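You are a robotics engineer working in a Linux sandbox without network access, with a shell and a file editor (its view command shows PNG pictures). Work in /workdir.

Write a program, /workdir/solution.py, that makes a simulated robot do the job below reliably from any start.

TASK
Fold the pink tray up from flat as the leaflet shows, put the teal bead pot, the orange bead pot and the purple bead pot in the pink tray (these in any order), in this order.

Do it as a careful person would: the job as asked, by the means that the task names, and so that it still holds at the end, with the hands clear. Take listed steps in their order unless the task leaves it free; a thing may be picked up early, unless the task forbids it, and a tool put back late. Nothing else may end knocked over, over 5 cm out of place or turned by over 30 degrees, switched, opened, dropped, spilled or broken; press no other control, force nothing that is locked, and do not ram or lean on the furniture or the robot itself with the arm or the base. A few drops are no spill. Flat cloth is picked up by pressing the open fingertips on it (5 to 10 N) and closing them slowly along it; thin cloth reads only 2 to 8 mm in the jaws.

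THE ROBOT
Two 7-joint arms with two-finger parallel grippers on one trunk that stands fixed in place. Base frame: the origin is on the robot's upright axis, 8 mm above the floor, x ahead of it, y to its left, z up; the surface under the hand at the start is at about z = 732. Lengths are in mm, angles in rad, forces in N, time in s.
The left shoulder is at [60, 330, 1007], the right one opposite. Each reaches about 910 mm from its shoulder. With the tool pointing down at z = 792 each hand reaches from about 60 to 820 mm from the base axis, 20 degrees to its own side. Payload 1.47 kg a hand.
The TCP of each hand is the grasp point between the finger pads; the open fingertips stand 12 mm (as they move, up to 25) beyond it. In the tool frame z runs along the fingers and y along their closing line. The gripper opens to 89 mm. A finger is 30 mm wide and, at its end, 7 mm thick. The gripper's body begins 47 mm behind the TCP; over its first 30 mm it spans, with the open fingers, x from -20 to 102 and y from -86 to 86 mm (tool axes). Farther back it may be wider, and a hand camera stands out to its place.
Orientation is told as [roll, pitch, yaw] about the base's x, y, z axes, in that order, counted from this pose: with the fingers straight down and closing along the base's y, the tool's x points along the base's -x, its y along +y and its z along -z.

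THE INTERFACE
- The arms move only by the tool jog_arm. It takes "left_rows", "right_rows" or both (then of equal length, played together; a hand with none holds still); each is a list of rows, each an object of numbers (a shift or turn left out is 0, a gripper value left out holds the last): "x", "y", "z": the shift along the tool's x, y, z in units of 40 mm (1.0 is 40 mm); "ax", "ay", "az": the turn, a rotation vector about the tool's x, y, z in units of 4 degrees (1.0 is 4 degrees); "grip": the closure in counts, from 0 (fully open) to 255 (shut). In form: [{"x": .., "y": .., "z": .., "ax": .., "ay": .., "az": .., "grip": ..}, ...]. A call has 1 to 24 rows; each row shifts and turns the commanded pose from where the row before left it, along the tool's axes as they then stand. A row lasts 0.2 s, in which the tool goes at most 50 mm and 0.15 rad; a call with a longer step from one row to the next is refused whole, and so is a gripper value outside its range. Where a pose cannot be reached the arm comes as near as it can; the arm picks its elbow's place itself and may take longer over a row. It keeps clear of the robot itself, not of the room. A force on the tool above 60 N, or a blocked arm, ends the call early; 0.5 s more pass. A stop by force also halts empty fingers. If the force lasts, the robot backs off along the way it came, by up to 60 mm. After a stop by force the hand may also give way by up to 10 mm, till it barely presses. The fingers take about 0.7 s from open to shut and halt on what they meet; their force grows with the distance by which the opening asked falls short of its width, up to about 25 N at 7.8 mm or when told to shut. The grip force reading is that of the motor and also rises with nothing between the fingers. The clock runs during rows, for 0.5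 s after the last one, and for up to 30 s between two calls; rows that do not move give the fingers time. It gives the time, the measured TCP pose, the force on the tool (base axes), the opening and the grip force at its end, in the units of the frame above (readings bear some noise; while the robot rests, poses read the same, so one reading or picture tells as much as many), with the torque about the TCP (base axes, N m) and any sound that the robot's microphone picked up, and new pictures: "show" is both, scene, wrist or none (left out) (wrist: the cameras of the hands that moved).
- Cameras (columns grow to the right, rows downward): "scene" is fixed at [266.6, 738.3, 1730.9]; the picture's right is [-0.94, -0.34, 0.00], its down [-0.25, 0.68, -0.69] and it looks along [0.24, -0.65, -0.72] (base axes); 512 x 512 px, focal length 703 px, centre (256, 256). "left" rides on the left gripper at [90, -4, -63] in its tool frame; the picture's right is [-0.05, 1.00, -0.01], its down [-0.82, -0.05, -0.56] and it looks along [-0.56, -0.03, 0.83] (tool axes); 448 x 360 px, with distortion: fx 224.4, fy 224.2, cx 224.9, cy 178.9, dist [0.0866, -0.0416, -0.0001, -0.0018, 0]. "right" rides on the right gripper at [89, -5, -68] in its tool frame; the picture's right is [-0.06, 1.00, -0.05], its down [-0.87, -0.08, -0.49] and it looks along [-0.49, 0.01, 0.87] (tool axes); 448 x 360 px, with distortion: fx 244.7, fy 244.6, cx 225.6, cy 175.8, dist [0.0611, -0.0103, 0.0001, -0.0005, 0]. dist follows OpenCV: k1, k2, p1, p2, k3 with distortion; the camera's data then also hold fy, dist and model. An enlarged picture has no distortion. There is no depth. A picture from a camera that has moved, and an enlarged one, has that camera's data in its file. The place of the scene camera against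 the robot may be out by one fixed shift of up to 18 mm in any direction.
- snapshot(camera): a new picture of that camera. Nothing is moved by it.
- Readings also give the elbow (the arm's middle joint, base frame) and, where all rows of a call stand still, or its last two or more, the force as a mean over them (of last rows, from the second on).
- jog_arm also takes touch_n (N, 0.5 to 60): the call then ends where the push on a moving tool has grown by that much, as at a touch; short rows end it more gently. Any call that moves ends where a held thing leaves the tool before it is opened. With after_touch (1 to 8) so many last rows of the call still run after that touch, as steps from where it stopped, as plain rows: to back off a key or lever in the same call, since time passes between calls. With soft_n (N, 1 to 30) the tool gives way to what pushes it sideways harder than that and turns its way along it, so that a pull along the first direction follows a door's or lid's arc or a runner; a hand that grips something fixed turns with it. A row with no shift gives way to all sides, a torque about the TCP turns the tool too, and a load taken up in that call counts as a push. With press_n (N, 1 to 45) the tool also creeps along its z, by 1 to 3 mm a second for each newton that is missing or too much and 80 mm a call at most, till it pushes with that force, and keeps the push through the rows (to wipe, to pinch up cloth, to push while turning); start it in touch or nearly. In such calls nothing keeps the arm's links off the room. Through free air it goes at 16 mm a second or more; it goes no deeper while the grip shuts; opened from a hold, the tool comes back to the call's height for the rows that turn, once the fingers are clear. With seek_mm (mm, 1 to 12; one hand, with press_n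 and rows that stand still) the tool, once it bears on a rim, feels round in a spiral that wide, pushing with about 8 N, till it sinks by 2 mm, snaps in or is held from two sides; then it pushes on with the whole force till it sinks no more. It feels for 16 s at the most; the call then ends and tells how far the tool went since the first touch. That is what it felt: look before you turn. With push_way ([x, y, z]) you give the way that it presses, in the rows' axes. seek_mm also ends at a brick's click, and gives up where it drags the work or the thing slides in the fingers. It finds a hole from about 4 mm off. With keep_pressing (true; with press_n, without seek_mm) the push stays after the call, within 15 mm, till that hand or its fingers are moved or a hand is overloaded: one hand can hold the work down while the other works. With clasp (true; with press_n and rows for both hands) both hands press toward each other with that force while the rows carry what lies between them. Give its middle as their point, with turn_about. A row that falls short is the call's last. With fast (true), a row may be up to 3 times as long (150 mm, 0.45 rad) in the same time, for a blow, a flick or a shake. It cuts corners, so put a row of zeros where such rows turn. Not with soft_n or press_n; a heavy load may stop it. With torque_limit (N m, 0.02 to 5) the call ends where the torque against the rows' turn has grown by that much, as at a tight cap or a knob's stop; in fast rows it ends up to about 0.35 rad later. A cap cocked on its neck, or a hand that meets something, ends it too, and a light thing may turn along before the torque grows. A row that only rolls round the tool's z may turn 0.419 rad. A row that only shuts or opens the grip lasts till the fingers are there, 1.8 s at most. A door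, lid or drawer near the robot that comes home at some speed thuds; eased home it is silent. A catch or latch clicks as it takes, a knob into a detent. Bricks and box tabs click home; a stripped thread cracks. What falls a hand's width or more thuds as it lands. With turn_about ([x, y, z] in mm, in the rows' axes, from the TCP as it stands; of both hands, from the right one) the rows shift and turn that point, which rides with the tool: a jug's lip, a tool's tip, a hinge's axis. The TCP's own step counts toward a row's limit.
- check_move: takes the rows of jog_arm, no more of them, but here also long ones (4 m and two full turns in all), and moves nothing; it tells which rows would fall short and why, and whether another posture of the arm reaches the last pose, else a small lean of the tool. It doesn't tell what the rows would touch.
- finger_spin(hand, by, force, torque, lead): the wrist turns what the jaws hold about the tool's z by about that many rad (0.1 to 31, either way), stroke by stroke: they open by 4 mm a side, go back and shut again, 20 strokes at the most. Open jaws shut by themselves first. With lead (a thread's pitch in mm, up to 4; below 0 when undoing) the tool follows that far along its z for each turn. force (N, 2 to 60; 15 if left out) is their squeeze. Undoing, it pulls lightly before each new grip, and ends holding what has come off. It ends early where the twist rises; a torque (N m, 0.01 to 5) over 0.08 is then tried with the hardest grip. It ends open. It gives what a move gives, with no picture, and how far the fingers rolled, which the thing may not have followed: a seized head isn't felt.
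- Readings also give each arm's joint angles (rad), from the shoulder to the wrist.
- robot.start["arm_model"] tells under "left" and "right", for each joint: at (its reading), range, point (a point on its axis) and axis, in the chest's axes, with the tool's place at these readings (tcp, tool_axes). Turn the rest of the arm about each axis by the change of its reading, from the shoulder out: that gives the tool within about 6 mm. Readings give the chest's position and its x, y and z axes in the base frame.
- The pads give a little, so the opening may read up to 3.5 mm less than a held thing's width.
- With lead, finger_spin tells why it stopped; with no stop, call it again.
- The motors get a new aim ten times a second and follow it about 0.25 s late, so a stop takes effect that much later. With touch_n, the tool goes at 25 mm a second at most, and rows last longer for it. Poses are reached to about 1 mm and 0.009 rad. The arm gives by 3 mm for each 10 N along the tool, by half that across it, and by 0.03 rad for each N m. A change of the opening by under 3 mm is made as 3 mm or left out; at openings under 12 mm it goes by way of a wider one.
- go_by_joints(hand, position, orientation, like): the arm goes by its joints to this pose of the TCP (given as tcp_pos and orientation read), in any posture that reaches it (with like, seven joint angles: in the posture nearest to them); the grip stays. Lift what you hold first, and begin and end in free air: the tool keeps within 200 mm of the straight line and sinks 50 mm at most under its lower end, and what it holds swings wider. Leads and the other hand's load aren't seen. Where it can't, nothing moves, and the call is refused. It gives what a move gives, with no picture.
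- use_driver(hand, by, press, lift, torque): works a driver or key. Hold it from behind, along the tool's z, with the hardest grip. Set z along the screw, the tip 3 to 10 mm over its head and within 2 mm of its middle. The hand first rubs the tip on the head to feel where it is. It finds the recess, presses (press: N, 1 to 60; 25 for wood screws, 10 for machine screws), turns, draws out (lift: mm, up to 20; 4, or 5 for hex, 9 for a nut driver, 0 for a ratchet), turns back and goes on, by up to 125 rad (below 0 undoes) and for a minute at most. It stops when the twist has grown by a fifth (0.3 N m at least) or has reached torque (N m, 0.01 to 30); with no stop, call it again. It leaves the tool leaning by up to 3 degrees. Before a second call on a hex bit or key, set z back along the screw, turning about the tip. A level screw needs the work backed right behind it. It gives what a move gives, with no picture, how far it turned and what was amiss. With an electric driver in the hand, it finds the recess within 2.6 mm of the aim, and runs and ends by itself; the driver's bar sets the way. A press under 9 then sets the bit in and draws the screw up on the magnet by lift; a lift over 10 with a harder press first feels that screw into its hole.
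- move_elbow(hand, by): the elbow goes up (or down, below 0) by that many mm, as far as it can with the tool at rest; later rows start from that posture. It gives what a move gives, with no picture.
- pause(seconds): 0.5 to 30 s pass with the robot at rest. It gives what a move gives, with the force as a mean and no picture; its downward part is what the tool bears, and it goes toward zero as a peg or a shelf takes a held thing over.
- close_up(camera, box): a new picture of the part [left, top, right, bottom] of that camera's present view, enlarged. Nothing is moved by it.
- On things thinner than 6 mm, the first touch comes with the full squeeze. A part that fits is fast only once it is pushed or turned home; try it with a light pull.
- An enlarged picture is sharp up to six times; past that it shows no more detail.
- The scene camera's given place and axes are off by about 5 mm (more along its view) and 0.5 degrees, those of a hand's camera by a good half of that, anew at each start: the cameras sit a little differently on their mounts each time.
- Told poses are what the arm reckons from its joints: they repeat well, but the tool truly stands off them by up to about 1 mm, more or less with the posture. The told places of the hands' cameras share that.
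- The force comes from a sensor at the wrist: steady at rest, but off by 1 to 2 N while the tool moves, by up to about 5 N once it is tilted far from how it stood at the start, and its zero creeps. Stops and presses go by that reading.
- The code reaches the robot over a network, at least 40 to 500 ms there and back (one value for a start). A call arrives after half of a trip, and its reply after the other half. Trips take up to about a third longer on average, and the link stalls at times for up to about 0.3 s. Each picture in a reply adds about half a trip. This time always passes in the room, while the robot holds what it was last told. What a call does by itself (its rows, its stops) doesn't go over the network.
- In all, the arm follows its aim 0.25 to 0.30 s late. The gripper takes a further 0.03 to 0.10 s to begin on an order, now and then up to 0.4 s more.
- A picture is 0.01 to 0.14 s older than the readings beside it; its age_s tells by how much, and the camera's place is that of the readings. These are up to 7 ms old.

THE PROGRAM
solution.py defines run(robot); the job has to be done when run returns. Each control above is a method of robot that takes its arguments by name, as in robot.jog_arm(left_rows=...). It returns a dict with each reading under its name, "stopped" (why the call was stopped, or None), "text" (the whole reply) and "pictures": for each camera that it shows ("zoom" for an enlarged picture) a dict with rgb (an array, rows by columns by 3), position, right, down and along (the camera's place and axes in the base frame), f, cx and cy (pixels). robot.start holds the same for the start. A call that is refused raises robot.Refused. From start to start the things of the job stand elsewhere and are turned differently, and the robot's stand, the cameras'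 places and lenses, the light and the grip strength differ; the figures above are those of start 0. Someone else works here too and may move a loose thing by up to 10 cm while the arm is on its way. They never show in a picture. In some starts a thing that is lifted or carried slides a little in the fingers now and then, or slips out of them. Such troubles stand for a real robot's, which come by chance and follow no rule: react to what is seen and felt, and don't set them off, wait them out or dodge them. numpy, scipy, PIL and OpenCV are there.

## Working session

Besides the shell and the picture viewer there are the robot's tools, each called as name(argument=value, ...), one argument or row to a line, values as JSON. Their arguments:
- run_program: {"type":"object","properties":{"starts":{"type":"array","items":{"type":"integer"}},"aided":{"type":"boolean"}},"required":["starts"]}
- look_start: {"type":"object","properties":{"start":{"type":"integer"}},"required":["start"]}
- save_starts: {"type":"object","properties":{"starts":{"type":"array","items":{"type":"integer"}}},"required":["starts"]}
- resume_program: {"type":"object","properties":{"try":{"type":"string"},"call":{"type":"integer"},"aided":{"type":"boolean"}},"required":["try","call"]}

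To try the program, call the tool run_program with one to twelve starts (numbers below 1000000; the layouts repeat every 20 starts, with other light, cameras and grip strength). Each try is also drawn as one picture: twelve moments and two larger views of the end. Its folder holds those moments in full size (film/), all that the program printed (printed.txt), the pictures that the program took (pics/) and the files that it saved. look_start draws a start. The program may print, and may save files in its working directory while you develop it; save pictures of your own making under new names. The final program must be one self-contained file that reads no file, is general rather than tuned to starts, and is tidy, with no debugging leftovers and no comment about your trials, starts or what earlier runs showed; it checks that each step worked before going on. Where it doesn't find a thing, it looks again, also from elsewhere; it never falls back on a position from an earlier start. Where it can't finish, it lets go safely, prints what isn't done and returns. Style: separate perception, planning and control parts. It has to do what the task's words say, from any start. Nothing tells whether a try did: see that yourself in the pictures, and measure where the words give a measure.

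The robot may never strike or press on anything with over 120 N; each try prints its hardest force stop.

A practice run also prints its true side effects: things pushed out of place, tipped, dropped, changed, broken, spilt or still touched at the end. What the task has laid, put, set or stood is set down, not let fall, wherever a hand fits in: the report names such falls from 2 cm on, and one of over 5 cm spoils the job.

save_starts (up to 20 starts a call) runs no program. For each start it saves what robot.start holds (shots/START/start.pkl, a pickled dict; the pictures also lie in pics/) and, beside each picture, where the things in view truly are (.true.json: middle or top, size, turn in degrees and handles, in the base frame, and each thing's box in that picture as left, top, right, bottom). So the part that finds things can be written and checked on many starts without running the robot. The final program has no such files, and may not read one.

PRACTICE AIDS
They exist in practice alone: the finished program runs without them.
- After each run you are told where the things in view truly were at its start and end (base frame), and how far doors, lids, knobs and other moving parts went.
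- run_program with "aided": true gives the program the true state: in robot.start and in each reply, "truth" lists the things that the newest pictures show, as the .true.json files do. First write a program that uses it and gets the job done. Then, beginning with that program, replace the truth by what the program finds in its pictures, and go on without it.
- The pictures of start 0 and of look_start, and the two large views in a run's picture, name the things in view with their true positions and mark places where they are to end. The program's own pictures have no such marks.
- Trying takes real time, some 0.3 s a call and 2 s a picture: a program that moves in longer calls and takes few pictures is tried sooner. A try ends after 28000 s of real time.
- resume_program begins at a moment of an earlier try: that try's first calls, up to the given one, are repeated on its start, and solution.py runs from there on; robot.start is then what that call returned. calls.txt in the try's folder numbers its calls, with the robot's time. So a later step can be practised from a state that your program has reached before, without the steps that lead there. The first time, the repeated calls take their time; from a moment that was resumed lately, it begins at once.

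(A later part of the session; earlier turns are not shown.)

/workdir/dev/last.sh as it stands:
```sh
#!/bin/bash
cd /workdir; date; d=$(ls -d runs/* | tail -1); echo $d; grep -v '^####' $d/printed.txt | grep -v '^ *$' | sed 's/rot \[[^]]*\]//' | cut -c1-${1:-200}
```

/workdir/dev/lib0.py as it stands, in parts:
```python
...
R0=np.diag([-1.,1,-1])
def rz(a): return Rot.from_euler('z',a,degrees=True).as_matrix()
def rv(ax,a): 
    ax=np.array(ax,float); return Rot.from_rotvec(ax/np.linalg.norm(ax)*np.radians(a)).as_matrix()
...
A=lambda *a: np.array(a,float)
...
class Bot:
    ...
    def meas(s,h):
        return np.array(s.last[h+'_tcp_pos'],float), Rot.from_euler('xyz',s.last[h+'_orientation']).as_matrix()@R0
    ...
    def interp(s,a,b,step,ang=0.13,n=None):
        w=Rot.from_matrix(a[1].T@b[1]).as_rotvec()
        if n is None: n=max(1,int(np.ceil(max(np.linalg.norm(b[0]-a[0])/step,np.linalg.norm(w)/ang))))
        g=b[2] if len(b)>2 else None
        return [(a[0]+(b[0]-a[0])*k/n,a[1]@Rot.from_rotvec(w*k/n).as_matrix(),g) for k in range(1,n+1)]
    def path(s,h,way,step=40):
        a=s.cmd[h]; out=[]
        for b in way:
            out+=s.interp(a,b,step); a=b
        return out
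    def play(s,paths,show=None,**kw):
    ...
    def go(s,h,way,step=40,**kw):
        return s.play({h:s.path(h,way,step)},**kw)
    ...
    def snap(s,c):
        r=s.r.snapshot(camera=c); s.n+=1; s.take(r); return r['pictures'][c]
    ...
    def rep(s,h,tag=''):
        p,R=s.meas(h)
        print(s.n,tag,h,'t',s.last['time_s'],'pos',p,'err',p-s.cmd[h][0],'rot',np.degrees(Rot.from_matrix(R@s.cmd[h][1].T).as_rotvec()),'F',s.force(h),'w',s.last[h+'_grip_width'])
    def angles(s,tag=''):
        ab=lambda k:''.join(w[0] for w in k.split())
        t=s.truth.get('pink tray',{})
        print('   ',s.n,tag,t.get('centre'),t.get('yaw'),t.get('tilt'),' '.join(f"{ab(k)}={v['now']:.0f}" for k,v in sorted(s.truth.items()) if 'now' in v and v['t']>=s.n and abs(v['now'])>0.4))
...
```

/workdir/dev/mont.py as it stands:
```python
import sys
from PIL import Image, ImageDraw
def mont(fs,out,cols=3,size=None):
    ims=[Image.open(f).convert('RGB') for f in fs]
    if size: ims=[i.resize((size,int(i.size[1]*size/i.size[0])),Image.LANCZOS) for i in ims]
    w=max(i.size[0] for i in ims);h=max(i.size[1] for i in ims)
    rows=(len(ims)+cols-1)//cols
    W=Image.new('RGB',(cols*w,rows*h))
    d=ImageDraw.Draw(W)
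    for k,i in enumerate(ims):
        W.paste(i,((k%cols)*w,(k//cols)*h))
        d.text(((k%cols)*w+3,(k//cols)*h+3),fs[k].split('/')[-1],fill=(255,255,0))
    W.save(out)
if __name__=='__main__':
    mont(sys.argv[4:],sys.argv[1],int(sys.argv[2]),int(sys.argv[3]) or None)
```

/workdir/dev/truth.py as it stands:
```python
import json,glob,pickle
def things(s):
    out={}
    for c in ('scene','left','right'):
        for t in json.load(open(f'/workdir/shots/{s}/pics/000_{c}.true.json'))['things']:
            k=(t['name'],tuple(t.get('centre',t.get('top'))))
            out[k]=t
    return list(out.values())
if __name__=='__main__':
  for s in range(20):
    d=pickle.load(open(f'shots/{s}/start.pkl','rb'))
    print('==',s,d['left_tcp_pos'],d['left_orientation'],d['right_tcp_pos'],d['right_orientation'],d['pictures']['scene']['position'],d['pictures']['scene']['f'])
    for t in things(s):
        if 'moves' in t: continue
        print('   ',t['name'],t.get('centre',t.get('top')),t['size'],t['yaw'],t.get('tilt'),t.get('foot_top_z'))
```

View /workdir/dev/m.png

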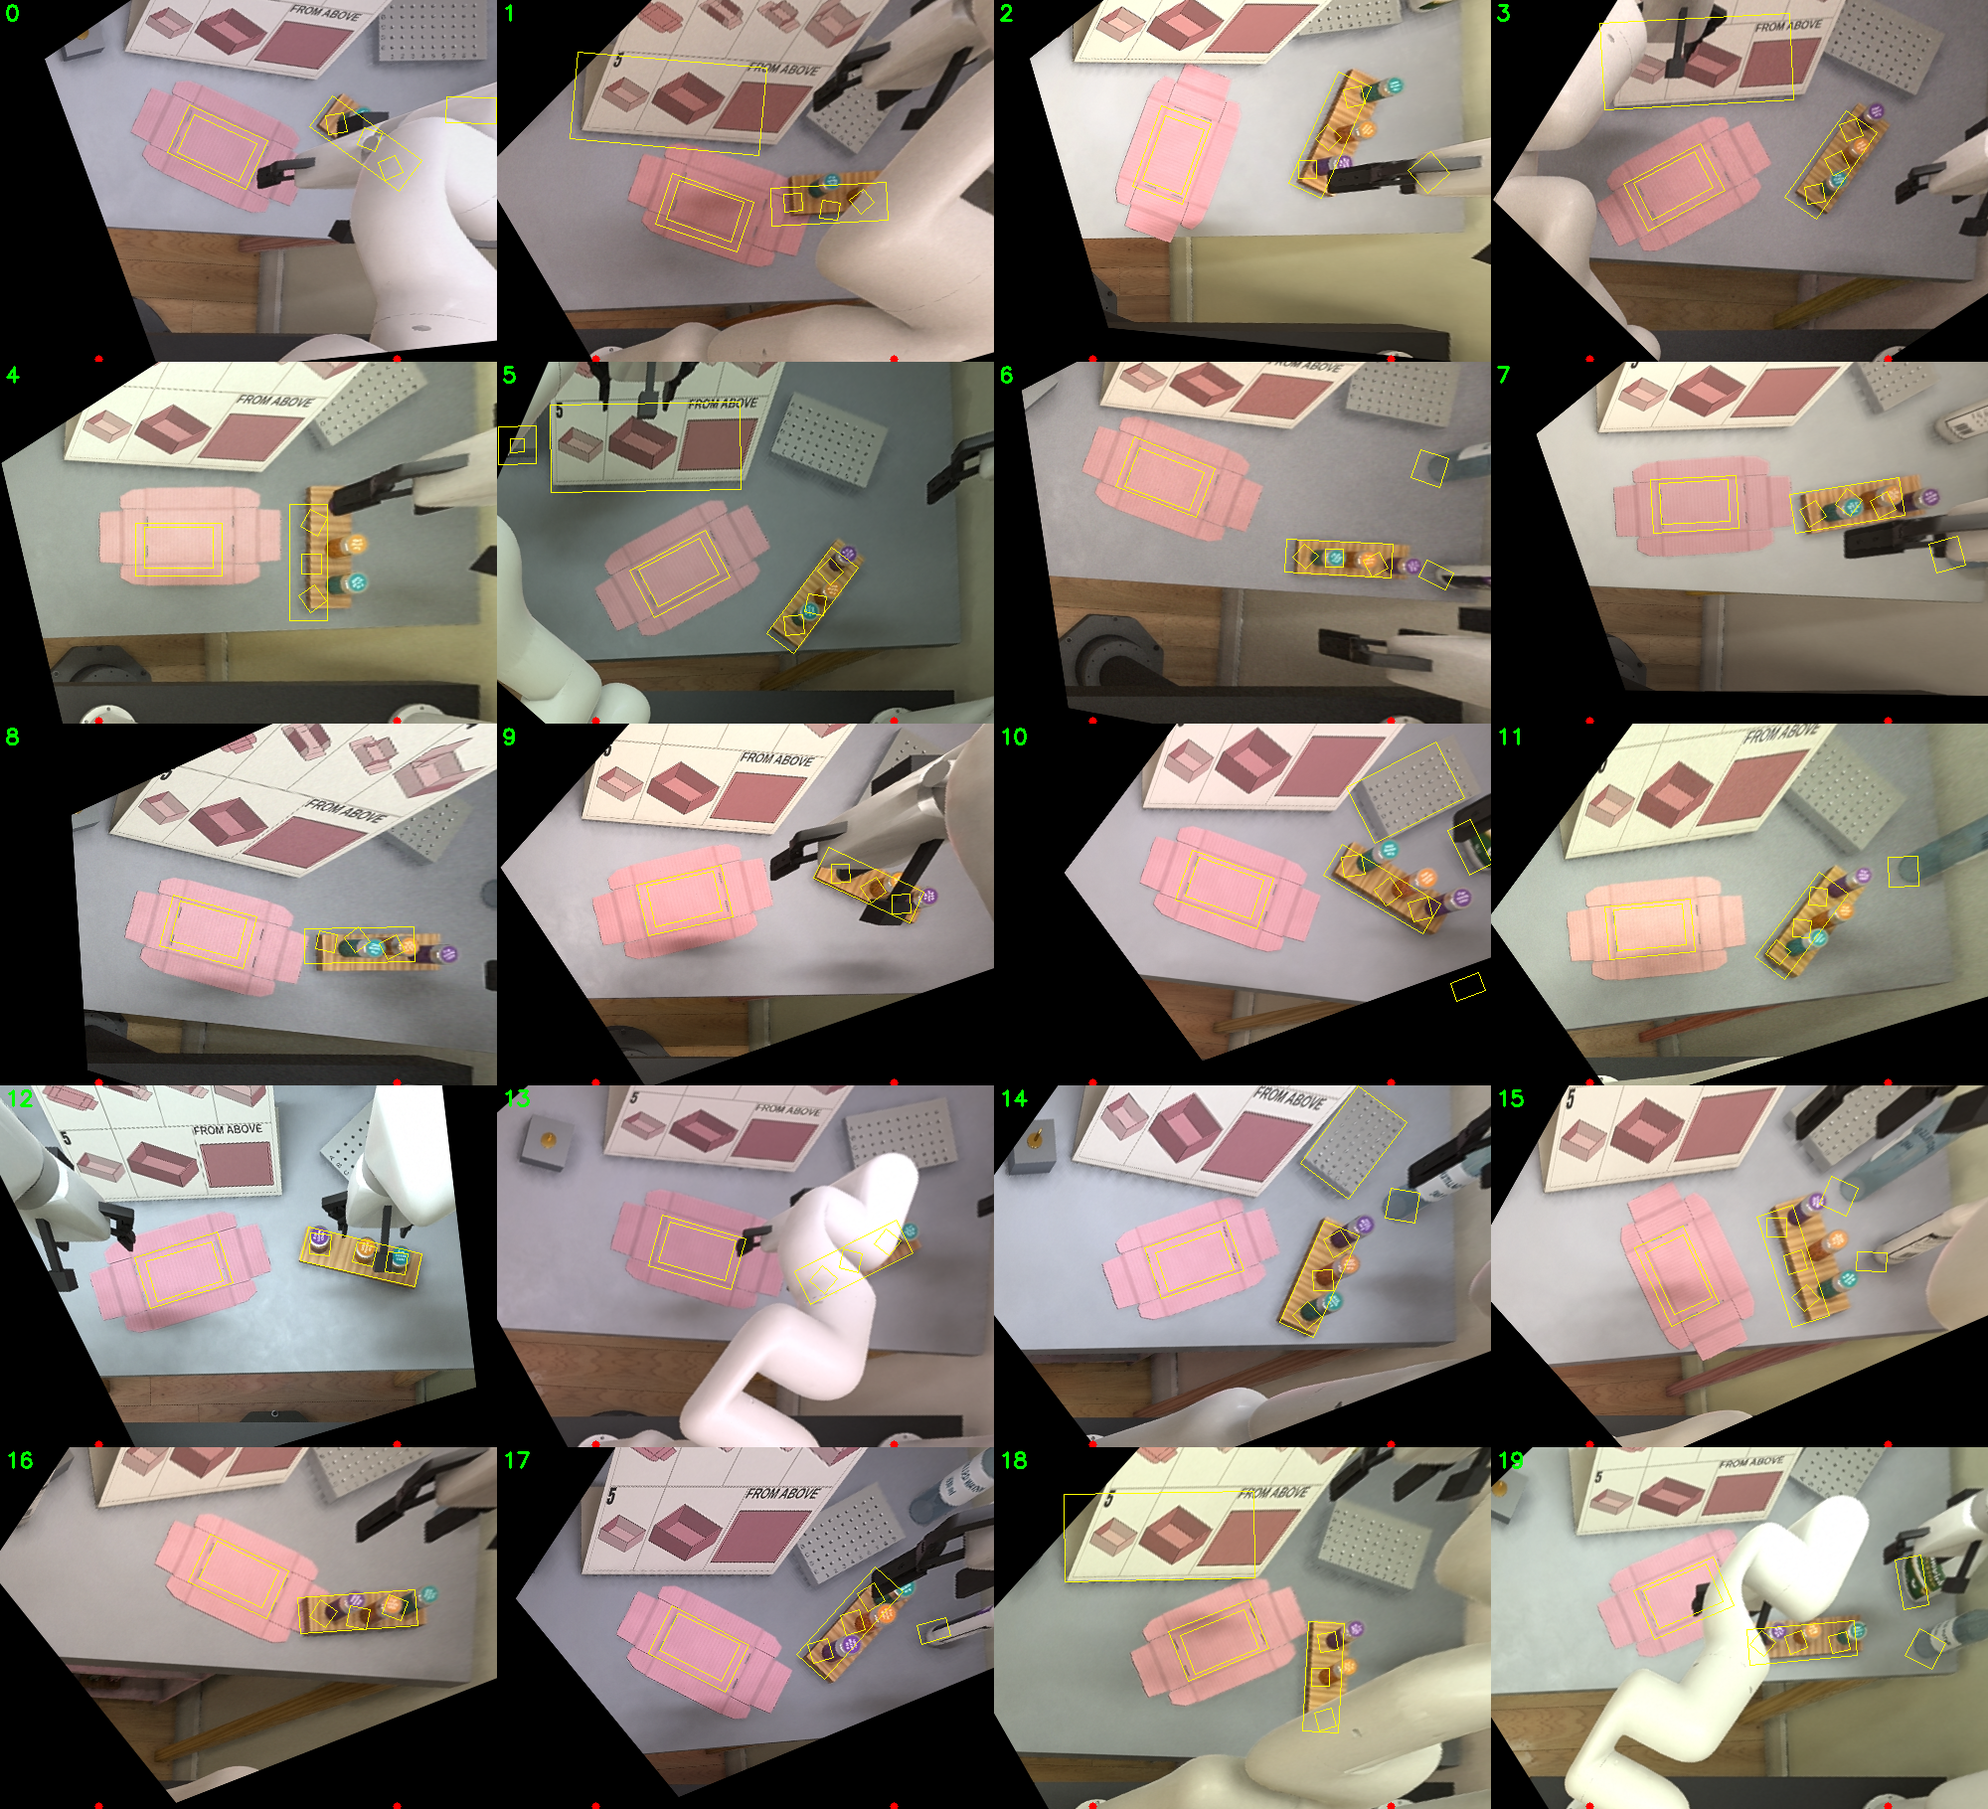

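```bash
cd /workdir && python3 -c "
import sys; sys.path.insert(0,'dev')
from truth import things
for s in range(20):
  T=things(s)
  tr=[t for t in T if t['name']=='pink tray'][0]
  for t in T:
    if t['name']=='pot board': print(s,tr['centre'],tr['yaw'],{a:b for a,b in t.items() if a not in ('name','box')})
for t in things(4):
  if 'moves' in t: print({a:b for a,b in t.items() if a not in ('box',)}); break
"
cat > dev/lib1.py <<'EOF'
def cam(a): return rz(a-180)@R0
X_,Y_,Z_=np.eye(3)
TIP=A(0,0,24.7)
class Fr:
    def __init__(s,x,y,z,a): s.o=A(x,y,z); s.a=a; s.R=rz(a)
    def __call__(s,p,R,loc=TIP,g=None):
        RR=s.R@R
        return (s.o+s.R@np.array(p,float)-RR@np.array(loc,float),RR,g)
    def inv(s,p): return s.R.T@(np.array(p)-s.o)
def tipof(b,h,loc=TIP):
    p,R=b.meas(h); return p+R@np.array(loc,float)
def touch(b,h,depth=12,n=3):
    p,R=b.cmd[h]
    r=b.go(h,[(p-A(0,0,depth),R)],step=2,touch_n=n)
    return tipof(b,h)[2]
def hold(b,h,n,way=None):
    p,R=b.cmd[h]
    kw=dict(push_way=[float(x) for x in R.T@A(0,0,-1)])
    b.play({h:[(p,R)]*6},press_n=n,keep_pressing=True,**kw)
def truefr(b,Z,snap=True):
    if snap: b.snap('scene')
    t=b.truth['pink tray']; a=(t['yaw'])%180-90
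    return Fr(t['centre'][0],t['centre'][1],Z,a)
def both(b,L,R,step=40,**kw):
    pl,pr=[],[]; a,c=b.cmd['left'],b.cmd['right']
    for l,r in zip(L,R):
        n=max(len(b.interp(a,l,step)),len(b.interp(c,r,step)))
        pl+=b.interp(a,l,step,n=n); pr+=b.interp(c,r,step,n=n); a,c=l,r
    return b.play({'left':pl,'right':pr},**kw)
def look(b,tag=''):
    b.snap('scene'); b.angles(tag)
EOF
cat > dev/e12.py <<'EOF'
def run(robot):
    b=Bot(robot); b.scene=robot.start['pictures']['scene']
    Z=742; F=truefr(b,Z,False); print(F.o,F.a)
    b.joints('left',*F((70,170,110),cam(-90))[:2])
    b.joints('right',*F((-70,-170,110),cam(90))[:2])
    both(b,[F((70,170,60),cam(-90),g=255),F((70,170,6),cam(-90))],[F((-70,-170,60),cam(90),g=255),F((-70,-170,6),cam(90))],step=15)
    zl=touch(b,'left')-Z-1; zr=touch(b,'right')-Z-1; print(zl,zr)
    Fs=[F,Fr(470,175,Z,12),Fr(445,200,Z,0)]
    for G in Fs:
        both(b,[G((63,164,zl),cam(-90))],[G((-63,-164,zr),cam(90))],step=8); b.rep('left'); b.rep('right'); look(b)
    both(b,[G((68,169,zl),cam(-90)),G((68,169,100),cam(-90))],[G((-68,-169,zr),cam(90)),G((-68,-169,100),cam(90))])
    F=truefr(b,Z); print(F.o,F.a)
    RH=rv(Y_,15)@cam(90); lh=A(0,0,24.7)
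    b.joints('left',*F((82,0,60),RH)[:2])
    b.joints('right',*F((-126,0,60),cam(0))[:2])
    both(b,[F((82,0,9),RH)],[F((-126,0,6),cam(0))],step=20)
    touch(b,'left'); hold(b,'left',20); b.rep('left')
    z=touch(b,'right')-Z; print('z',z); look(b,'held')
    print(' '*2500)
EOF
cat dev/lib0.py dev/lib1.py dev/e12.py > solution.py
```

```text
0 [575.0, 68.0, 732.0] 65.0 {'centre': [582.0, -260.0, 737.0], 'size': [85.0, 245.0, 12.0], 'yaw': 144.0, 'tilt': 0, 'foot_top_z': [731.0, 743.0]}
1 [429.0, 90.0, 742.0] -109.0 {'centre': [448.0, -185.0, 748.0], 'size': [83.0, 256.0, 12.0], 'yaw': -177.0, 'tilt': 0, 'foot_top_z': [741.0, 756.0]}
2 [557.0, 156.0, 750.0] 160.0 {'centre': [601.0, -194.0, 754.0], 'size': [79.0, 270.0, 12.0], 'yaw': 66.0, 'tilt': 0, 'foot_top_z': [749.0, 760.0]}
3 [485.0, 144.0, 744.0] -62.0 {'centre': [535.0, -203.0, 749.0], 'size': [85.0, 235.0, 12.0], 'yaw': -125.0, 'tilt': 0, 'foot_top_z': [743.0, 756.0]}
4 [485.0, 154.0, 743.0] -90.0 {'centre': [456.0, -133.0, 748.0], 'size': [84.0, 257.0, 12.0], 'yaw': -90.0, 'tilt': 0, 'foot_top_z': [742.0, 754.0]}
5 [430.0, 145.0, 750.0] -62.0 {'centre': [371.0, -148.0, 755.0], 'size': [75.0, 238.0, 12.0], 'yaw': -127.0, 'tilt': 0, 'foot_top_z': [749.0, 761.0]}
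6 [644.0, 171.0, 742.0] 69.0 {'centre': [465.0, -213.0, 747.0], 'size': [74.0, 236.0, 11.0], 'yaw': 177.0, 'tilt': 0, 'foot_top_z': [741.0, 752.0]}
7 [585.0, 99.0, 736.0] -87.0 {'centre': [583.0, -239.0, 742.0], 'size': [86.0, 244.0, 13.0], 'yaw': -171.0, 'tilt': 0, 'foot_top_z': [735.0, 748.0]}
8 [440.0, 89.0, 743.0] -105.0 {'centre': [409.0, -246.0, 749.0], 'size': [78.0, 244.0, 12.0], 'yaw': -179.0, 'tilt': 0, 'foot_top_z': [742.0, 755.0]}
9 [508.0, 134.0, 739.0] -77.0 {'centre': [542.0, -273.0, 743.0], 'size': [75.0, 234.0, 11.0], 'yaw': 155.0, 'tilt': 0, 'foot_top_z': [738.0, 749.0]}
10 [533.0, 40.0, 745.0] -109.0 {'centre': [533.0, -310.0, 750.0], 'size': [78.0, 256.0, 11.0], 'yaw': 149.0, 'tilt': 0, 'foot_top_z': [744.0, 755.0]}
11 [445.0, 198.0, 733.0] -85.0 {'centre': [453.0, -138.0, 738.0], 'size': [81.0, 236.0, 13.0], 'yaw': -127.0, 'tilt': 0, 'foot_top_z': [732.0, 745.0]}
12 [491.0, 143.0, 746.0] 107.0 {'centre': [520.0, -250.0, 751.0], 'size': [75.0, 259.0, 13.0], 'yaw': -13.0, 'tilt': 0, 'foot_top_z': [745.0, 758.0]}
13 [530.0, 107.0, 735.0] -106.0 {'centre': [508.0, -239.0, 740.0], 'size': [81.0, 252.0, 12.0], 'yaw': 27.0, 'tilt': 0, 'foot_top_z': [734.0, 746.0]}
14 [515.0, 107.0, 744.0] 109.0 {'centre': [471.0, -170.0, 750.0], 'size': [83.0, 245.0, 12.0], 'yaw': -114.0, 'tilt': 0, 'foot_top_z': [743.0, 756.0]}
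15 [478.0, 138.0, 734.0] -155.0 {'centre': [500.0, -118.0, 740.0], 'size': [85.0, 258.0, 13.0], 'yaw': -72.0, 'tilt': 0, 'foot_top_z': [733.0, 746.0]}
16 [614.0, 22.0, 741.0] -115.0 {'centre': [536.0, -242.0, 747.0], 'size': [79.0, 261.0, 12.0], 'yaw': 4.0, 'tilt': 0, 'foot_top_z': [740.0, 755.0]}
17 [453.0, 103.0, 749.0] -117.0 {'centre': [510.0, -231.0, 754.0], 'size': [83.0, 261.0, 11.0], 'yaw': 48.0, 'tilt': 0, 'foot_top_z': [748.0, 760.0]}
18 [473.0, 53.0, 737.0] 112.0 {'centre': [390.0, -179.0, 741.0], 'size': [80.0, 242.0, 11.0], 'yaw': -93.0, 'tilt': 0, 'foot_top_z': [736.0, 747.0]}
19 [566.0, 123.0, 748.0] -67.0 {'centre': [467.0, -139.0, 754.0], 'size': [79.0, 239.0, 13.0], 'yaw': 5.0, 'tilt': 0, 'foot_top_z': [747.0, 760.0]}
{'name': 'pink tray front wall', 'centre': [403.0, 154.0, 743.0], 'moves': 'turns', 'axis': [0.0, 1.0, 0.0], 'pivot': [426.0, 154.0, 743.0], 'now': -0.0, 'shut_open': [90.0, 0.0]}
```

run_program(
  starts=[4],
  aided=true,
)

```text
start 4: the program ran to its end; ended at 40 s after 20 calls; force stops 0; side effects: gift tray back is still touched; picture: runs/018_start4/film.png
truly, at the start (base frame, mm): pink tray middle [485.0, 154.0, 743.0], turned -90.0 degrees; bead pot middle [376.0, -142.0, 773.0], turned -54.0 degrees; pink tray inside top [489.0, 154.0, 744.0], turned -90.0 degrees; bead pot middle [452.0, -140.0, 773.0], turned -89.0 degrees; bead pot middle [544.0, -145.0, 773.0], turned -119.0 degrees; pot board middle [456.0, -133.0, 748.0], turned -90.0 degrees; pink tray front wall middle [403.0, 154.0, 743.0], turned to -0.0 degrees (shut 90.0, open 0.0); pink tray left front ear middle [404.0, 273.0, 743.0], turned to -0.0 degrees (shut 90.0, open 0.0); pink tray left outer wall middle [484.0,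 273.0, 743.0], turned to 0.0 degrees (shut 90.0, open 0.0); pink tray right front ear middle [405.0, 35.0, 743.0], turned to -0.0 degrees (shut 90.0, open 0.0); pink tray back wall middle [566.0, 154.0, 743.0], turned to -0.0 degrees (shut 90.0, open 0.0); pink tray right outer wall middle [485.0, 35.0, 743.0], turned to 0.0 degrees (shut 90.0, open 0.0); pink tray left wall top middle [484.0, 298.0, 743.0], turned to -0.0 degrees (shut 90.0, open 0.0); pink tray right wall top middle [485.0, 10.0, 743.0], turned to -0.0 degrees (shut 90.0, open 0.0); pink tray left inner wall middle [484.0, 323.0, 743.0], turned to -0.0 degrees (shut 90.0, open 0.0); pink tray left back ear middle [564.0, 273.0, 743.0], turned to 0.0 degrees (shut 90.0, open 0.0)
truly, at the end (base frame, mm): pink tray middle [446.0, 199.0, 743.0], turned -90.0 degrees; bead pot middle [376.0, -142.0, 773.0], turned -54.0 degrees; pink tray inside top [450.0, 199.0, 744.0], turned -90.0 degrees; bead pot middle [452.0, -140.0, 773.0], turned -89.0 degrees; bead pot middle [544.0, -145.0, 773.0], turned -119.0 degrees; pink tray back wall middle [528.0, 200.0, 743.0], turned to -0.0 degrees (shut 90.0, open 0.0); pink tray front wall middle [365.0, 198.0, 743.0], turned to 0.0 degrees (shut 90.0, open 0.0); pink tray right back ear middle [527.0, 81.0, 743.0], turned to 0.1 degrees (shut 90.0, open 0.0); pink tray left back ear middle [526.0, 318.0, 743.0], turned to 0.1 degrees (shut 90.0, open 0.0); pink tray left front ear middle [366.0, 317.0, 743.0], turned to 0.0 degrees (shut 90.0, open 0.0); pink tray right front ear middle [367.0, 80.0, 743.0], turned to 0.0 degrees (shut 90.0, open 0.0); pink tray right outer wall middle [447.0, 80.0, 743.0], turned to 0.0 degrees (shut 90.0, open 0.0);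 pink tray left outer wall middle [446.0, 318.0, 743.0], turned to 0.0 degrees (shut 90.0, open 0.0); pink tray right wall top middle [447.0, 55.0, 743.0], turned to -0.0 degrees (shut 90.0, open 0.0); pink tray left wall top middle [445.0, 343.0, 743.0], turned to 0.0 degrees (shut 90.0, open 0.0); pink tray right inner wall middle [447.0, 30.0, 743.0], turned to 0.1 degrees (shut 90.0, open 0.0)
truly, parts that move: pink tray front wall turns from 90 (shut) to 0 (open) degrees: -0 at the start, -0 to -0 on the way, 0 at the end; pink tray left front ear turns from 90 (shut) to 0 (open) degrees: -0 at the start, -0 to -0 on the way, 0 at the end; pink tray left outer wall turns from 90 (shut) to 0 (open) degrees: 0 at the start, 0 to 0 on the way, 0 at the end; pink tray right front ear turns from 90 (shut) to 0 (open) degrees: -0 at the start, -0 to -0 on the way, 0 at the end; pink tray back wall turns from 90 (shut) to 0 (open) degrees: -0 at the start, -0 to -0 on the way, -0 at the end; pink tray right outer wall turns from 90 (shut) to 0 (open) degrees: 0 at the start, 0 to 0 on the way, 0 at the end; pink tray left wall top turns from 90 (shut) to 0 (open) degrees: -0 at the start, -0 to -0 on the way, 0 at the end; pink tray right wall top turns from 90 (shut) to 0 (open) degrees: -0 at the start, -0 to -0 on the way, -0 at the end
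```

```bash
cd /workdir && dev/last.sh; d=$(ls -d runs/* | tail -1); tail -3 $d/calls.txt | cut -c1-150; ls $d/pics
```

```text
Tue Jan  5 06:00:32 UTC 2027
runs/018_start4
[485. 154. 742.] 0.0
joints left [ 0.01  0.19  0.    2.08  0.    0.87 -1.56] 0.0 [0.009, 0.188, 0.003, 2.084, -0.003, 0.867, -1.557] None
joints right [ 0.72  0.13  0.    2.16  0.    0.85 -0.85] 0.0 [0.616, 0.129, 0.112, 2.162, -0.023, 0.853, -0.829] None
stopped 4 stopped in row 5 (left hand): the force on the tool changed by as much as was asked; the commanded pose now lies on the row's line, as far along as the tool got
stopped 5 stopped in row 5 (right hand): the force on the tool changed by as much as was asked; the commanded pose now lies on the row's line, as far along as the tool got
-1.1999506000164502 -1.0999506000164274
6  left t 13.5 pos [548.5 318.3 766.6] err [0.5 0.3 1.1]  F [0.3 1.1 2. ] w 0.0
6  right t 13.5 pos [420.9 -10.9 766.6] err [-1.1 -0.9  1. ]  F [-1.2 -0.9  2.6] w 0.0
    7  [485.0, 154.0, 743.0] -90.0 0 
8  left t 16.9 pos [497.5 348.5 766.6] err [-0.03 -0.01  1.1 ]  F [ 0.5 -1.3  3.3] w 0.0
8  right t 16.9 pos [442.1   1.1 766.6] err [-0.37 -0.39  1.  ]  F [-1.8 -1.   3.1] w 0.0
    9  [470.0, 173.0, 743.0] -78.0 0 
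10  left t 20.2 pos [507.  364.  766.5] err [-1.  0.  1.]  F [-1.7 -1.9  3.8] w 0.0
10  right t 20.2 pos [381.6  35.4 766.5] err [-0.4 -0.6  0.9]  F [ 1.3 -1.3  2.8] w 0.0
    11  [446.0, 199.0, 743.0] -90.0 0 
[446. 199. 742.] 0.0
joints left [0.24 0.44 0.   1.85 0.07 1.11 1.77] 0.0 [0.255, 0.44, -0.016, 1.847, 0.077, 1.114, 1.77] None
joints right [1.11 0.55 0.   1.7  0.   0.89 1.11] 0.0 [1.108, 0.552, 0.007, 1.7, -0.005, 0.888, 1.117] None
stopped 17 stopped in row 5 (left hand): the force on the tool changed by as much as was asked; the commanded pose now lies on the row's line, as far along as the tool got
18  left t 37.4 pos [534.4 199.  767.6] err [ 0.  -0.1 -1.1]  F [-9.4  2.4 20.1] w 0.0
stopped 19 stopped in row 6 (right hand): the force on the tool changed by as much as was asked; the commanded pose now lies on the row's line, as far along as the tool got
z -0.3000000000000682
    20 held [446.0, 199.0, 743.0] -90.0 0 
18 37.4 s jog_arm
19 39.5 s jog_arm
20 40.0 s snapshot
000_left.json
000_left.png
000_right.json
000_right.png
000_scene.json
000_scene.png
009_scene.json
009_scene.png
011_scene.json
011_scene.png
013_scene.json
013_scene.png
015_scene.json
015_scene.png
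024_scene.json
024_scene.png
```

```bash
cd /workdir && cat > dev/e13.py <<'EOF'
def run(robot):
    b=Bot(robot); b.scene=robot.start['pictures']['scene']
    Z=742; F=Fr(446,199,Z,0); L=163; lead=A(15,0,24.7)
    def arc(h,phi,r=L):
        be=np.arcsin(h/L) 
        return F((58.5-r*np.cos(be),0,-1.0+r*np.sin(be)),rv(Y_,-phi)@cam(0),lead)
    b.go('right',[F((-109,0,-1),cam(0),lead),F((-103.5,0,-1),cam(0),lead)],step=3); b.rep('right')
    b.cmd['right']=arc(0,0)[:2]
    hs=(0,0,0,1,2,4,6,9,12,15,18,22,28,36,45,55)
    b.play({'right':[arc(h,min(35,np.degrees(np.arcsin(min(1,max(0,h-1.5)/31))))) for h in hs]},press_n=4,push_way=[1,0,0])
    b.rep('right','rolled'); print(F.inv(tipof(b,'right',lead))); look(b); b.snap('right')
    b.sync('right')
    S=lambda a:L*np.sin(np.radians(a))
    for a,r,phi in ((35,152,35),(50,146,35),(60,146,30),(70,146,25)):
        b.go('right',[arc(S(a),phi,r)],step=12); b.rep('right',a); b.rep('left'); look(b)
    b.go('right',[arc(S(55),30,146),arc(S(35),35,150),arc(S(30),35,190)],step=12); look(b,'free')
    robot.pause(seconds=10); b.n+=1
    look(b,'free10')
    print(' '*2500)
EOF
cat dev/lib0.py dev/lib1.py dev/e13.py > solution.py
```

```text
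(no output)
```

resume_program(
  try="018_start4",
  call=20,
  aided=true,
)

```text
start 4: the program ran to its end; ended at 73 s after 16 calls; force stops 0; side effects: gift tray back is still touched; picture: runs/019_start4/film.png
truly, at the start (base frame, mm): pink tray middle [485.0, 154.0, 743.0], turned -90.0 degrees; bead pot middle [376.0, -142.0, 773.0], turned -54.0 degrees; pink tray inside top [489.0, 154.0, 744.0], turned -90.0 degrees; bead pot middle [452.0, -140.0, 773.0], turned -89.0 degrees; bead pot middle [544.0, -145.0, 773.0], turned -119.0 degrees; pot board middle [456.0, -133.0, 748.0], turned -90.0 degrees; pink tray front wall middle [403.0, 154.0, 743.0], turned to -0.0 degrees (shut 90.0, open 0.0); pink tray left front ear middle [404.0, 273.0, 743.0], turned to -0.0 degrees (shut 90.0, open 0.0); pink tray left outer wall middle [484.0, 273.0, 743.0], turned to 0.0 degrees (shut 90.0, open 0.0); pink tray right front ear middle [405.0, 35.0, 743.0], turned to -0.0 degrees (shut 90.0, open 0.0); pink tray back wall middle [566.0, 154.0, 743.0], turned to -0.0 degrees (shut 90.0, open 0.0); pink tray right outer wall middle [485.0, 35.0, 743.0], turned to 0.0 degrees (shut 90.0, open 0.0); pink tray left wall top middle [484.0, 298.0, 743.0], turned to -0.0 degrees (shut 90.0, open 0.0); pink tray right wall top middle [485.0, 10.0, 743.0], turned to -0.0 degrees (shut 90.0, open 0.0); pink tray left inner wall middle [484.0, 323.0, 743.0], turned to -0.0 degrees (shut 90.0, open 0.0); pink tray left back ear middle [564.0, 273.0, 743.0], turned to 0.0 degrees (shut 90.0, open 0.0)
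truly, at the end (base frame, mm): pink tray middle [451.0, 199.0, 744.0], turned -90.0 degrees; bead pot middle [376.0, -142.0, 773.0], turned -54.0 degrees; pink tray inside top [455.0, 199.0, 744.0], turned -90.0 degrees; bead pot middle [452.0, -140.0, 773.0], turned -89.0 degrees; bead pot middle [544.0, -145.0, 773.0], turned -119.0 degrees; pink tray back wall middle [533.0, 199.0, 743.0], turned to 0.1 degrees (shut 90.0, open 0.0); pink tray front wall middle [370.0, 199.0, 744.0], turned to 0.6 degrees (shut 90.0, open 0.0); pink tray right back ear middle [531.0, 80.0, 743.0], turned to 0.1 degrees (shut 90.0, open 0.0); pink tray left back ear middle [531.0, 318.0, 743.0], turned to 0.1 degrees (shut 90.0, open 0.0); pink tray right outer wall middle [451.0, 80.0, 744.0], turned to 0.0 degrees (shut 90.0, open 0.0); pink tray left outer wall middle [451.0, 318.0, 744.0], turned to 0.0 degrees (shut 90.0, open 0.0); pink tray left front ear middle [371.0, 318.0, 744.0], turned to -0.1 degrees (shut 90.0, open 0.0); pink tray right front ear middle [371.0, 80.0, 744.0], turned to -0.1 degrees (shut 90.0, open 0.0); pink tray right wall top middle [451.0, 55.0, 744.0], turned to -0.0 degrees (shut 90.0, open 0.0); pink tray left wall top middle [451.0, 343.0, 744.0], turned to -0.0 degrees (shut 90.0, open 0.0); gift tray leaflet middle [730.0, 208.0, 875.0], turned -94.0 degrees
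truly, parts that move: pink tray front wall turns from 90 (shut) to 0 (open) degrees: -0 at the start, -0 to 0.6 on the way, 0.6 at the end; pink tray left front ear turns from 90 (shut) to 0 (open) degrees: -0 at the start, -0.1 to -0 on the way, -0.1 at the end; pink tray left outer wall turns from 90 (shut) to 0 (open) degrees: 0 at the start, 0 to 0 on the way, 0 at the end; pink tray right front ear turns from 90 (shut) to 0 (open) degrees: -0 at the start, -0.1 to -0 on the way, -0.1 at the end; pink tray back wall turns from 90 (shut) to 0 (open) degrees: -0 at the start, -0 to 0.1 on the way, 0.1 at the end; pink tray right outer wall turns from 90 (shut) to 0 (open) degrees: 0 at the start, 0 to 0 on the way, 0 at the end; pink tray left wall top turns from 90 (shut) to 0 (open) degrees: -0 at the start, -0 to -0 on the way, -0 at the end; pink tray right wall top turns from 90 (shut) to 0 (open) degrees: -0 at the start, -0 to -0 on the way, -0 at the end
```

```bash
cd /workdir && dev/last.sh; d=$(ls -d runs/* | tail -1); tail -3 $d/calls.txt | cut -c1-150; ls $d/pics/*.png | xargs -n1 basename | tr '\n' ' '
```

```text
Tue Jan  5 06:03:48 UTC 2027
runs/019_start4
1  right t 41.8 pos [327.8 199.2 766.4] err [0.3 0.2 0.7]  F [-1.1  0.3  1.5] w 0.0
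2 rolled right t 46.0 pos [328.6 198.4 804.7] err [ 4.   -0.6  -2.93]  F [-0.1 -0.3 -0.6] w 0.0
[-90.94  -0.63  51.07]
    3  [451.0, 199.0, 744.0] -90.0 0 fw=1
5 35 right t 49.2 pos [353.3 199.9 839.9] err [-0.23  0.9   0.09]  F [ 0.  -0.6 -0.1] w 0.0
5  left t 49.2 pos [539.3 198.4 767.6] err [ 4.6 -0.4  0.1]  F [-1.6  1.1 19.5] w 0.0
    6  [451.0, 199.0, 744.0] -90.0 0 fw=1
7 50 right t 51.5 pos [383.7 199.1 864.1] err [-0.5   0.1  -0.37]  F [ 0.  -0.4 -0.2] w 0.0
7  left t 51.5 pos [539.3 198.4 767.6] err [ 4.6 -0.4  0.1]  F [-1.7  1.1 19.4] w 0.0
    8  [451.0, 199.0, 744.0] -90.0 0 fw=1
9 60 right t 54.0 pos [405.7 199.6 881.5] err [-0.46  0.6   0.17]  F [-0.1 -0.1 -0.4] w 0.0
9  left t 54.0 pos [539.3 198.4 767.6] err [ 4.6 -0.4  0.1]  F [-1.4  1.  19.1] w 0.0
    10  [451.0, 199.0, 744.0] -90.0 0 fw=1
11 70 right t 56.2 pos [421.2 199.1 889.5] err [-9.33  0.1  -4.74]  F [-0.2 -0.4 -0.3] w 0.0
11  left t 56.2 pos [539.3 198.4 767.6] err [ 4.6 -0.4  0.1]  F [-1.5  1.1 18.9] w 0.0
    12  [451.0, 199.0, 744.0] -90.0 0 fw=1
    14 free [451.0, 199.0, 744.0] -90.0 0 fw=1
    16 free10 [451.0, 199.0, 744.0] -90.0 0 fw=1
34 60.7 s snapshot
35 71.8 s pause
36 72.3 s snapshot
027_scene.png 031_scene.png 032_right.png 034_scene.png 036_scene.png 038_scene.png 040_scene.png 042_scene.png 045_scene.png 
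```

```bash
cd /workdir && d=runs/019_start4 && python3 dev/mont.py dev/m.png 3 512 $d/pics/027_scene.png $d/pics/031_scene.png $d/pics/032_right.png $d/pics/038_scene.png $d/pics/040_scene.png
```

```text
(no output)
```

View /workdir/dev/m.png

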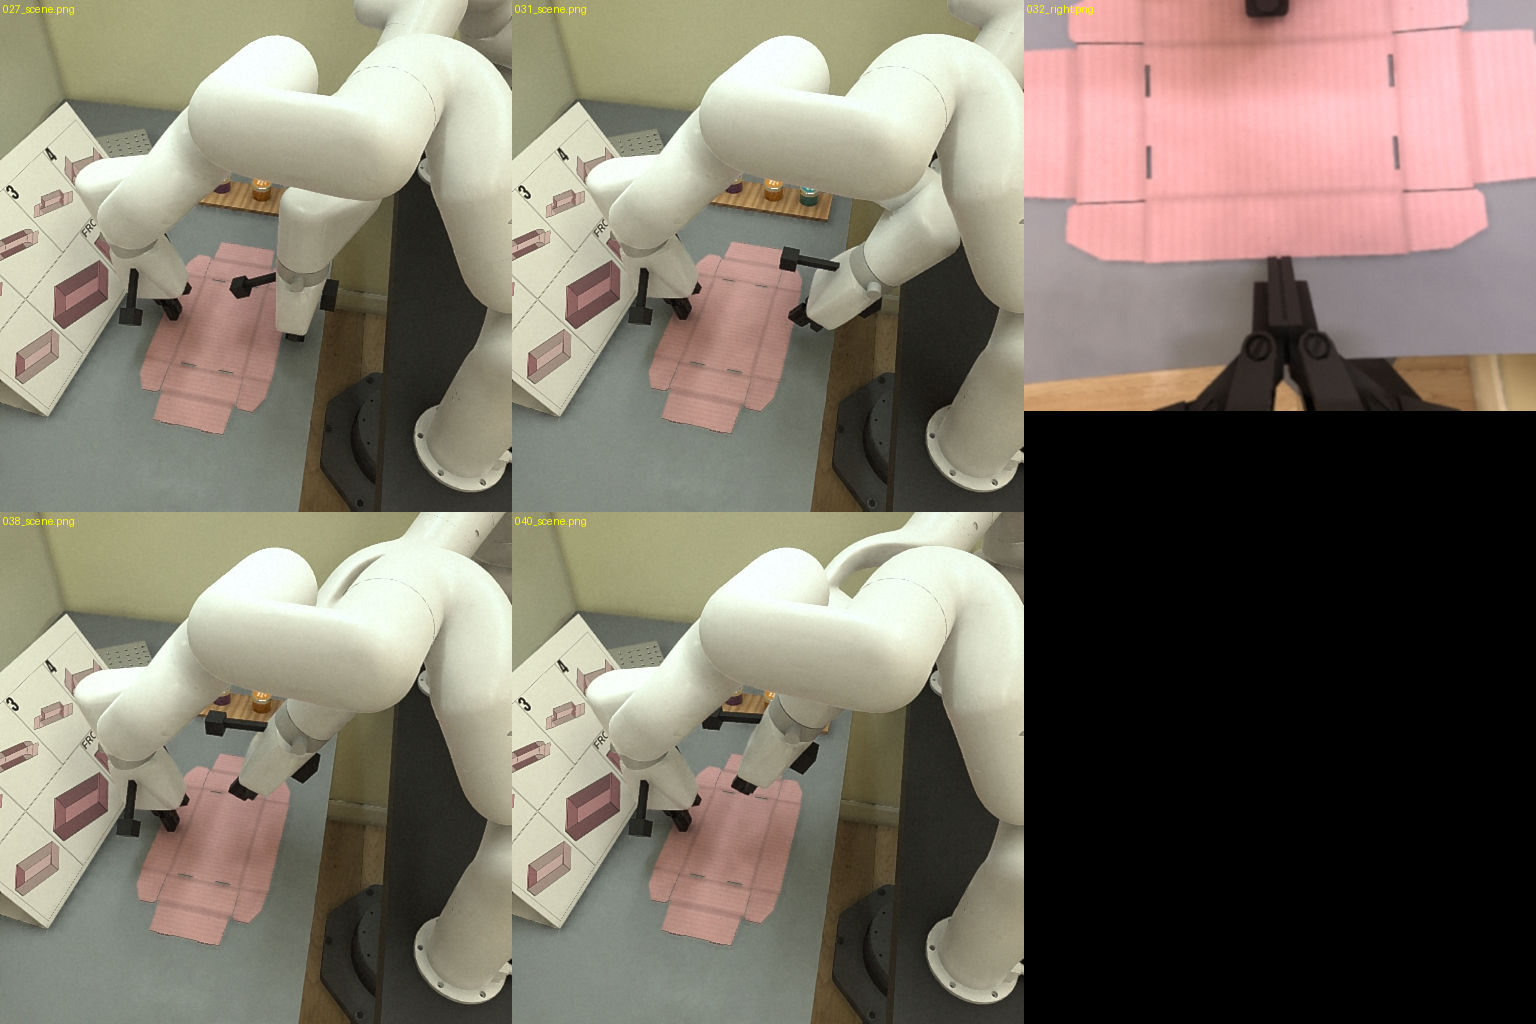

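```bash
cd /workdir && cat > dev/e13.py <<'EOF'
def run(robot):
    b=Bot(robot); b.scene=robot.start['pictures']['scene']
    Z=742; F=Fr(446,199,Z,0); L=163; lead=A(15,0,24.7)
    RH=rv(Y_,15)@cam(90)
    b.go('left',[F((82,0,12),RH),F((96,0,8),RH)],step=5); b.sync('left')
    touch(b,'left'); hold(b,'left',4); b.rep('left')
    F=truefr(b,Z); print(F.o,F.a)
    def arc(h,adv):
        phi=min(35,np.degrees(np.arcsin(min(1,max(0,h-1.5)/31))))
        be=np.arcsin(h/L) 
        return F((58.5-L*np.cos(be)+adv,0,-1.0+h),rv(Y_,-phi)@cam(0),lead)
    b.go('right',[arc(0,-4),arc(0,3)],step=2); b.rep('right'); b.rep('left'); b.snap('right'); b.angles()
    for seq in (((0,4),(1,5),(2,6),(4,7),(6,8)),((6,9),(9,10),(12,11)),((15,12),(18,13),(22,14)),((30,15),(40,16),(55,17))):
        b.play({'right':[arc(*q) for q in seq]}); b.rep('right',seq[-1]); b.rep('left'); b.snap('right'); b.angles()
    print(' '*2500)
EOF
cat dev/lib0.py dev/lib1.py dev/e13.py > solution.py
```

```text
(no output)
```

resume_program(
  try="018_start4",
  call=20,
  aided=true,
)

```text
start 4: the program ran to its end; ended at 60 s after 14 calls; force stops 0; side effects: gift tray back is still touched; picture: runs/020_start4/film.png
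truly, at the start (base frame, mm): pink tray middle [485.0, 154.0, 743.0], turned -90.0 degrees; bead pot middle [376.0, -142.0, 773.0], turned -54.0 degrees; pink tray inside top [489.0, 154.0, 744.0], turned -90.0 degrees; bead pot middle [452.0, -140.0, 773.0], turned -89.0 degrees; bead pot middle [544.0, -145.0, 773.0], turned -119.0 degrees; pot board middle [456.0, -133.0, 748.0], turned -90.0 degrees; pink tray front wall middle [403.0, 154.0, 743.0], turned to -0.0 degrees (shut 90.0, open 0.0); pink tray left front ear middle [404.0, 273.0, 743.0], turned to -0.0 degrees (shut 90.0, open 0.0); pink tray left outer wall middle [484.0, 273.0, 743.0], turned to 0.0 degrees (shut 90.0, open 0.0); pink tray right front ear middle [405.0, 35.0, 743.0], turned to -0.0 degrees (shut 90.0, open 0.0); pink tray back wall middle [566.0, 154.0, 743.0], turned to -0.0 degrees (shut 90.0, open 0.0); pink tray right outer wall middle [485.0, 35.0, 743.0], turned to 0.0 degrees (shut 90.0, open 0.0); pink tray left wall top middle [484.0, 298.0, 743.0], turned to -0.0 degrees (shut 90.0, open 0.0); pink tray right wall top middle [485.0, 10.0, 743.0], turned to -0.0 degrees (shut 90.0, open 0.0); pink tray left inner wall middle [484.0, 323.0, 743.0], turned to -0.0 degrees (shut 90.0, open 0.0); pink tray left back ear middle [564.0, 273.0, 743.0], turned to 0.0 degrees (shut 90.0, open 0.0)
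truly, at the end (base frame, mm): pink tray middle [468.0, 199.0, 743.0], turned -89.0 degrees; bead pot middle [376.0, -142.0, 773.0], turned -54.0 degrees; pink tray inside top [472.0, 199.0, 744.0], turned -89.0 degrees; bead pot middle [452.0, -140.0, 773.0], turned -89.0 degrees; bead pot middle [544.0, -145.0, 773.0], turned -119.0 degrees; pink tray back wall middle [549.0, 200.0, 743.0], turned to -0.0 degrees (shut 90.0, open 0.0); pink tray front wall middle [386.0, 198.0, 744.0], turned to 1.2 degrees (shut 90.0, open 0.0); pink tray right back ear middle [549.0, 81.0, 743.0], turned to 0.1 degrees (shut 90.0, open 0.0); pink tray left back ear middle [546.0, 318.0, 743.0], turned to 0.1 degrees (shut 90.0, open 0.0); pink tray right front ear middle [389.0, 79.0, 744.0], turned to -0.0 degrees (shut 90.0, open 0.0); pink tray left front ear middle [386.0, 317.0, 744.0], turned to -0.0 degrees (shut 90.0, open 0.0); pink tray right outer wall middle [469.0, 80.0, 743.0], turned to 0.0 degrees (shut 90.0, open 0.0); pink tray left outer wall middle [466.0, 318.0, 743.0], turned to 0.0 degrees (shut 90.0, open 0.0); pink tray right wall top middle [469.0, 55.0, 743.0], turned to -0.0 degrees (shut 90.0, open 0.0); pink tray left wall top middle [466.0, 343.0, 743.0], turned to -0.0 degrees (shut 90.0, open 0.0); gift tray leaflet middle [730.0, 208.0, 875.0], turned -94.0 degrees
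truly, parts that move: pink tray front wall turns from 90 (shut) to 0 (open) degrees: -0 at the start, -0 to 1.2 on the way, 1.2 at the end; pink tray left front ear turns from 90 (shut) to 0 (open) degrees: -0 at the start, -0 to -0 on the way, -0 at the end; pink tray left outer wall turns from 90 (shut) to 0 (open) degrees: 0 at the start, 0 to 0.1 on the way, 0 at the end; pink tray right front ear turns from 90 (shut) to 0 (open) degrees: -0 at the start, -0 to -0 on the way, -0 at the end; pink tray back wall turns from 90 (shut) to 0 (open) degrees: -0 at the start, -0 to 3.4 on the way, -0 at the end; pink tray right outer wall turns from 90 (shut) to 0 (open) degrees: 0 at the start, 0 to 0.1 on the way, 0 at the end; pink tray left wall top turns from 90 (shut) to 0 (open) degrees: -0 at the start, -0 to -0 on the way, -0 at the end; pink tray right wall top turns from 90 (shut) to 0 (open) degrees: -0 at the start, -0 to -0 on the way, -0 at the end
```

```bash
cd /workdir && dev/last.sh; d=$(ls -d runs/* | tail -1); tail -1 $d/calls.txt | cut -c1-150; ls $d/pics/*.png | xargs -n1 basename | tr '\n' ' '
```

```text
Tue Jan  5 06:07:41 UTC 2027
runs/020_start4
stopped 2 stopped in row 2 (left hand): the force on the tool changed by as much as was asked; the commanded pose now lies on the row's line, as far along as the tool got
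3  left t 46.0 pos [548.1 198.6 768.4] err [0.  0.3 0. ]  F [-0.8 -1.5  3.2] w 0.0
[457. 199. 742.] 1.0
5  right t 49.9 pos [338.7 197.1 766.4] err [-1.82  0.13  0.7 ]  F [-3.1 -1.2  3.4] w 0.0
5  left t 49.9 pos [548.2 198.7 768.4] err [0.1 0.4 0. ]  F [-1.  -0.5  3.4] w 0.0
    6  [458.0, 199.0, 743.0] -89.0 0 
7 (6, 8) right t 52.4 pos [341.1 197.2 768.9] err [-1.1   0.2  -0.36]  F [-3.8 -0.4 -0.2] w 0.0
7  left t 52.4 pos [549.6 199.  768.7] err [1.5 0.7 0.3]  F [ 1.5 -0.3  4.3] w 0.0
    8  [463.0, 199.0, 745.0] -89.0 2 bw=2
9 (12, 11) right t 54.6 pos [340.9 196.8 771.6] err [-0.58 -0.18  0.44]  F [-3.3  0.1 -0.5] w 0.0
9  left t 54.6 pos [549.4 199.  768.5] err [1.3 0.7 0.1]  F [ 1.3 -0.1  4.4] w 0.0
    10  [467.0, 199.0, 747.0] -89.0 3 bw=3 fw=1
11 (22, 14) right t 57.0 pos [342.  196.7 774.7] err [ 0.45 -0.28  0.07]  F [ 0.1 -0.3 -0.4] w 0.0
11  left t 57.0 pos [549.2 199.  768.4] err [1.1 0.7 0. ]  F [1.  0.  4.5] w 0.0
    12  [468.0, 199.0, 743.0] -89.0 0 fw=1
13 (55, 17) right t 59.2 pos [352.1 197.2 807.8] err [-0.52  0.02  0.17]  F [ 0.1 -0.4 -0.3] w 0.0
13  left t 59.2 pos [549.2 199.  768.4] err [1.1 0.7 0. ]  F [1.  0.1 4.5] w 0.0
    14  [468.0, 199.0, 743.0] -89.0 0 fw=1
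34 59.7 s snapshot
028_scene.png 033_scene.png 035_right.png 038_right.png 040_right.png 042_right.png 045_right.png 
```

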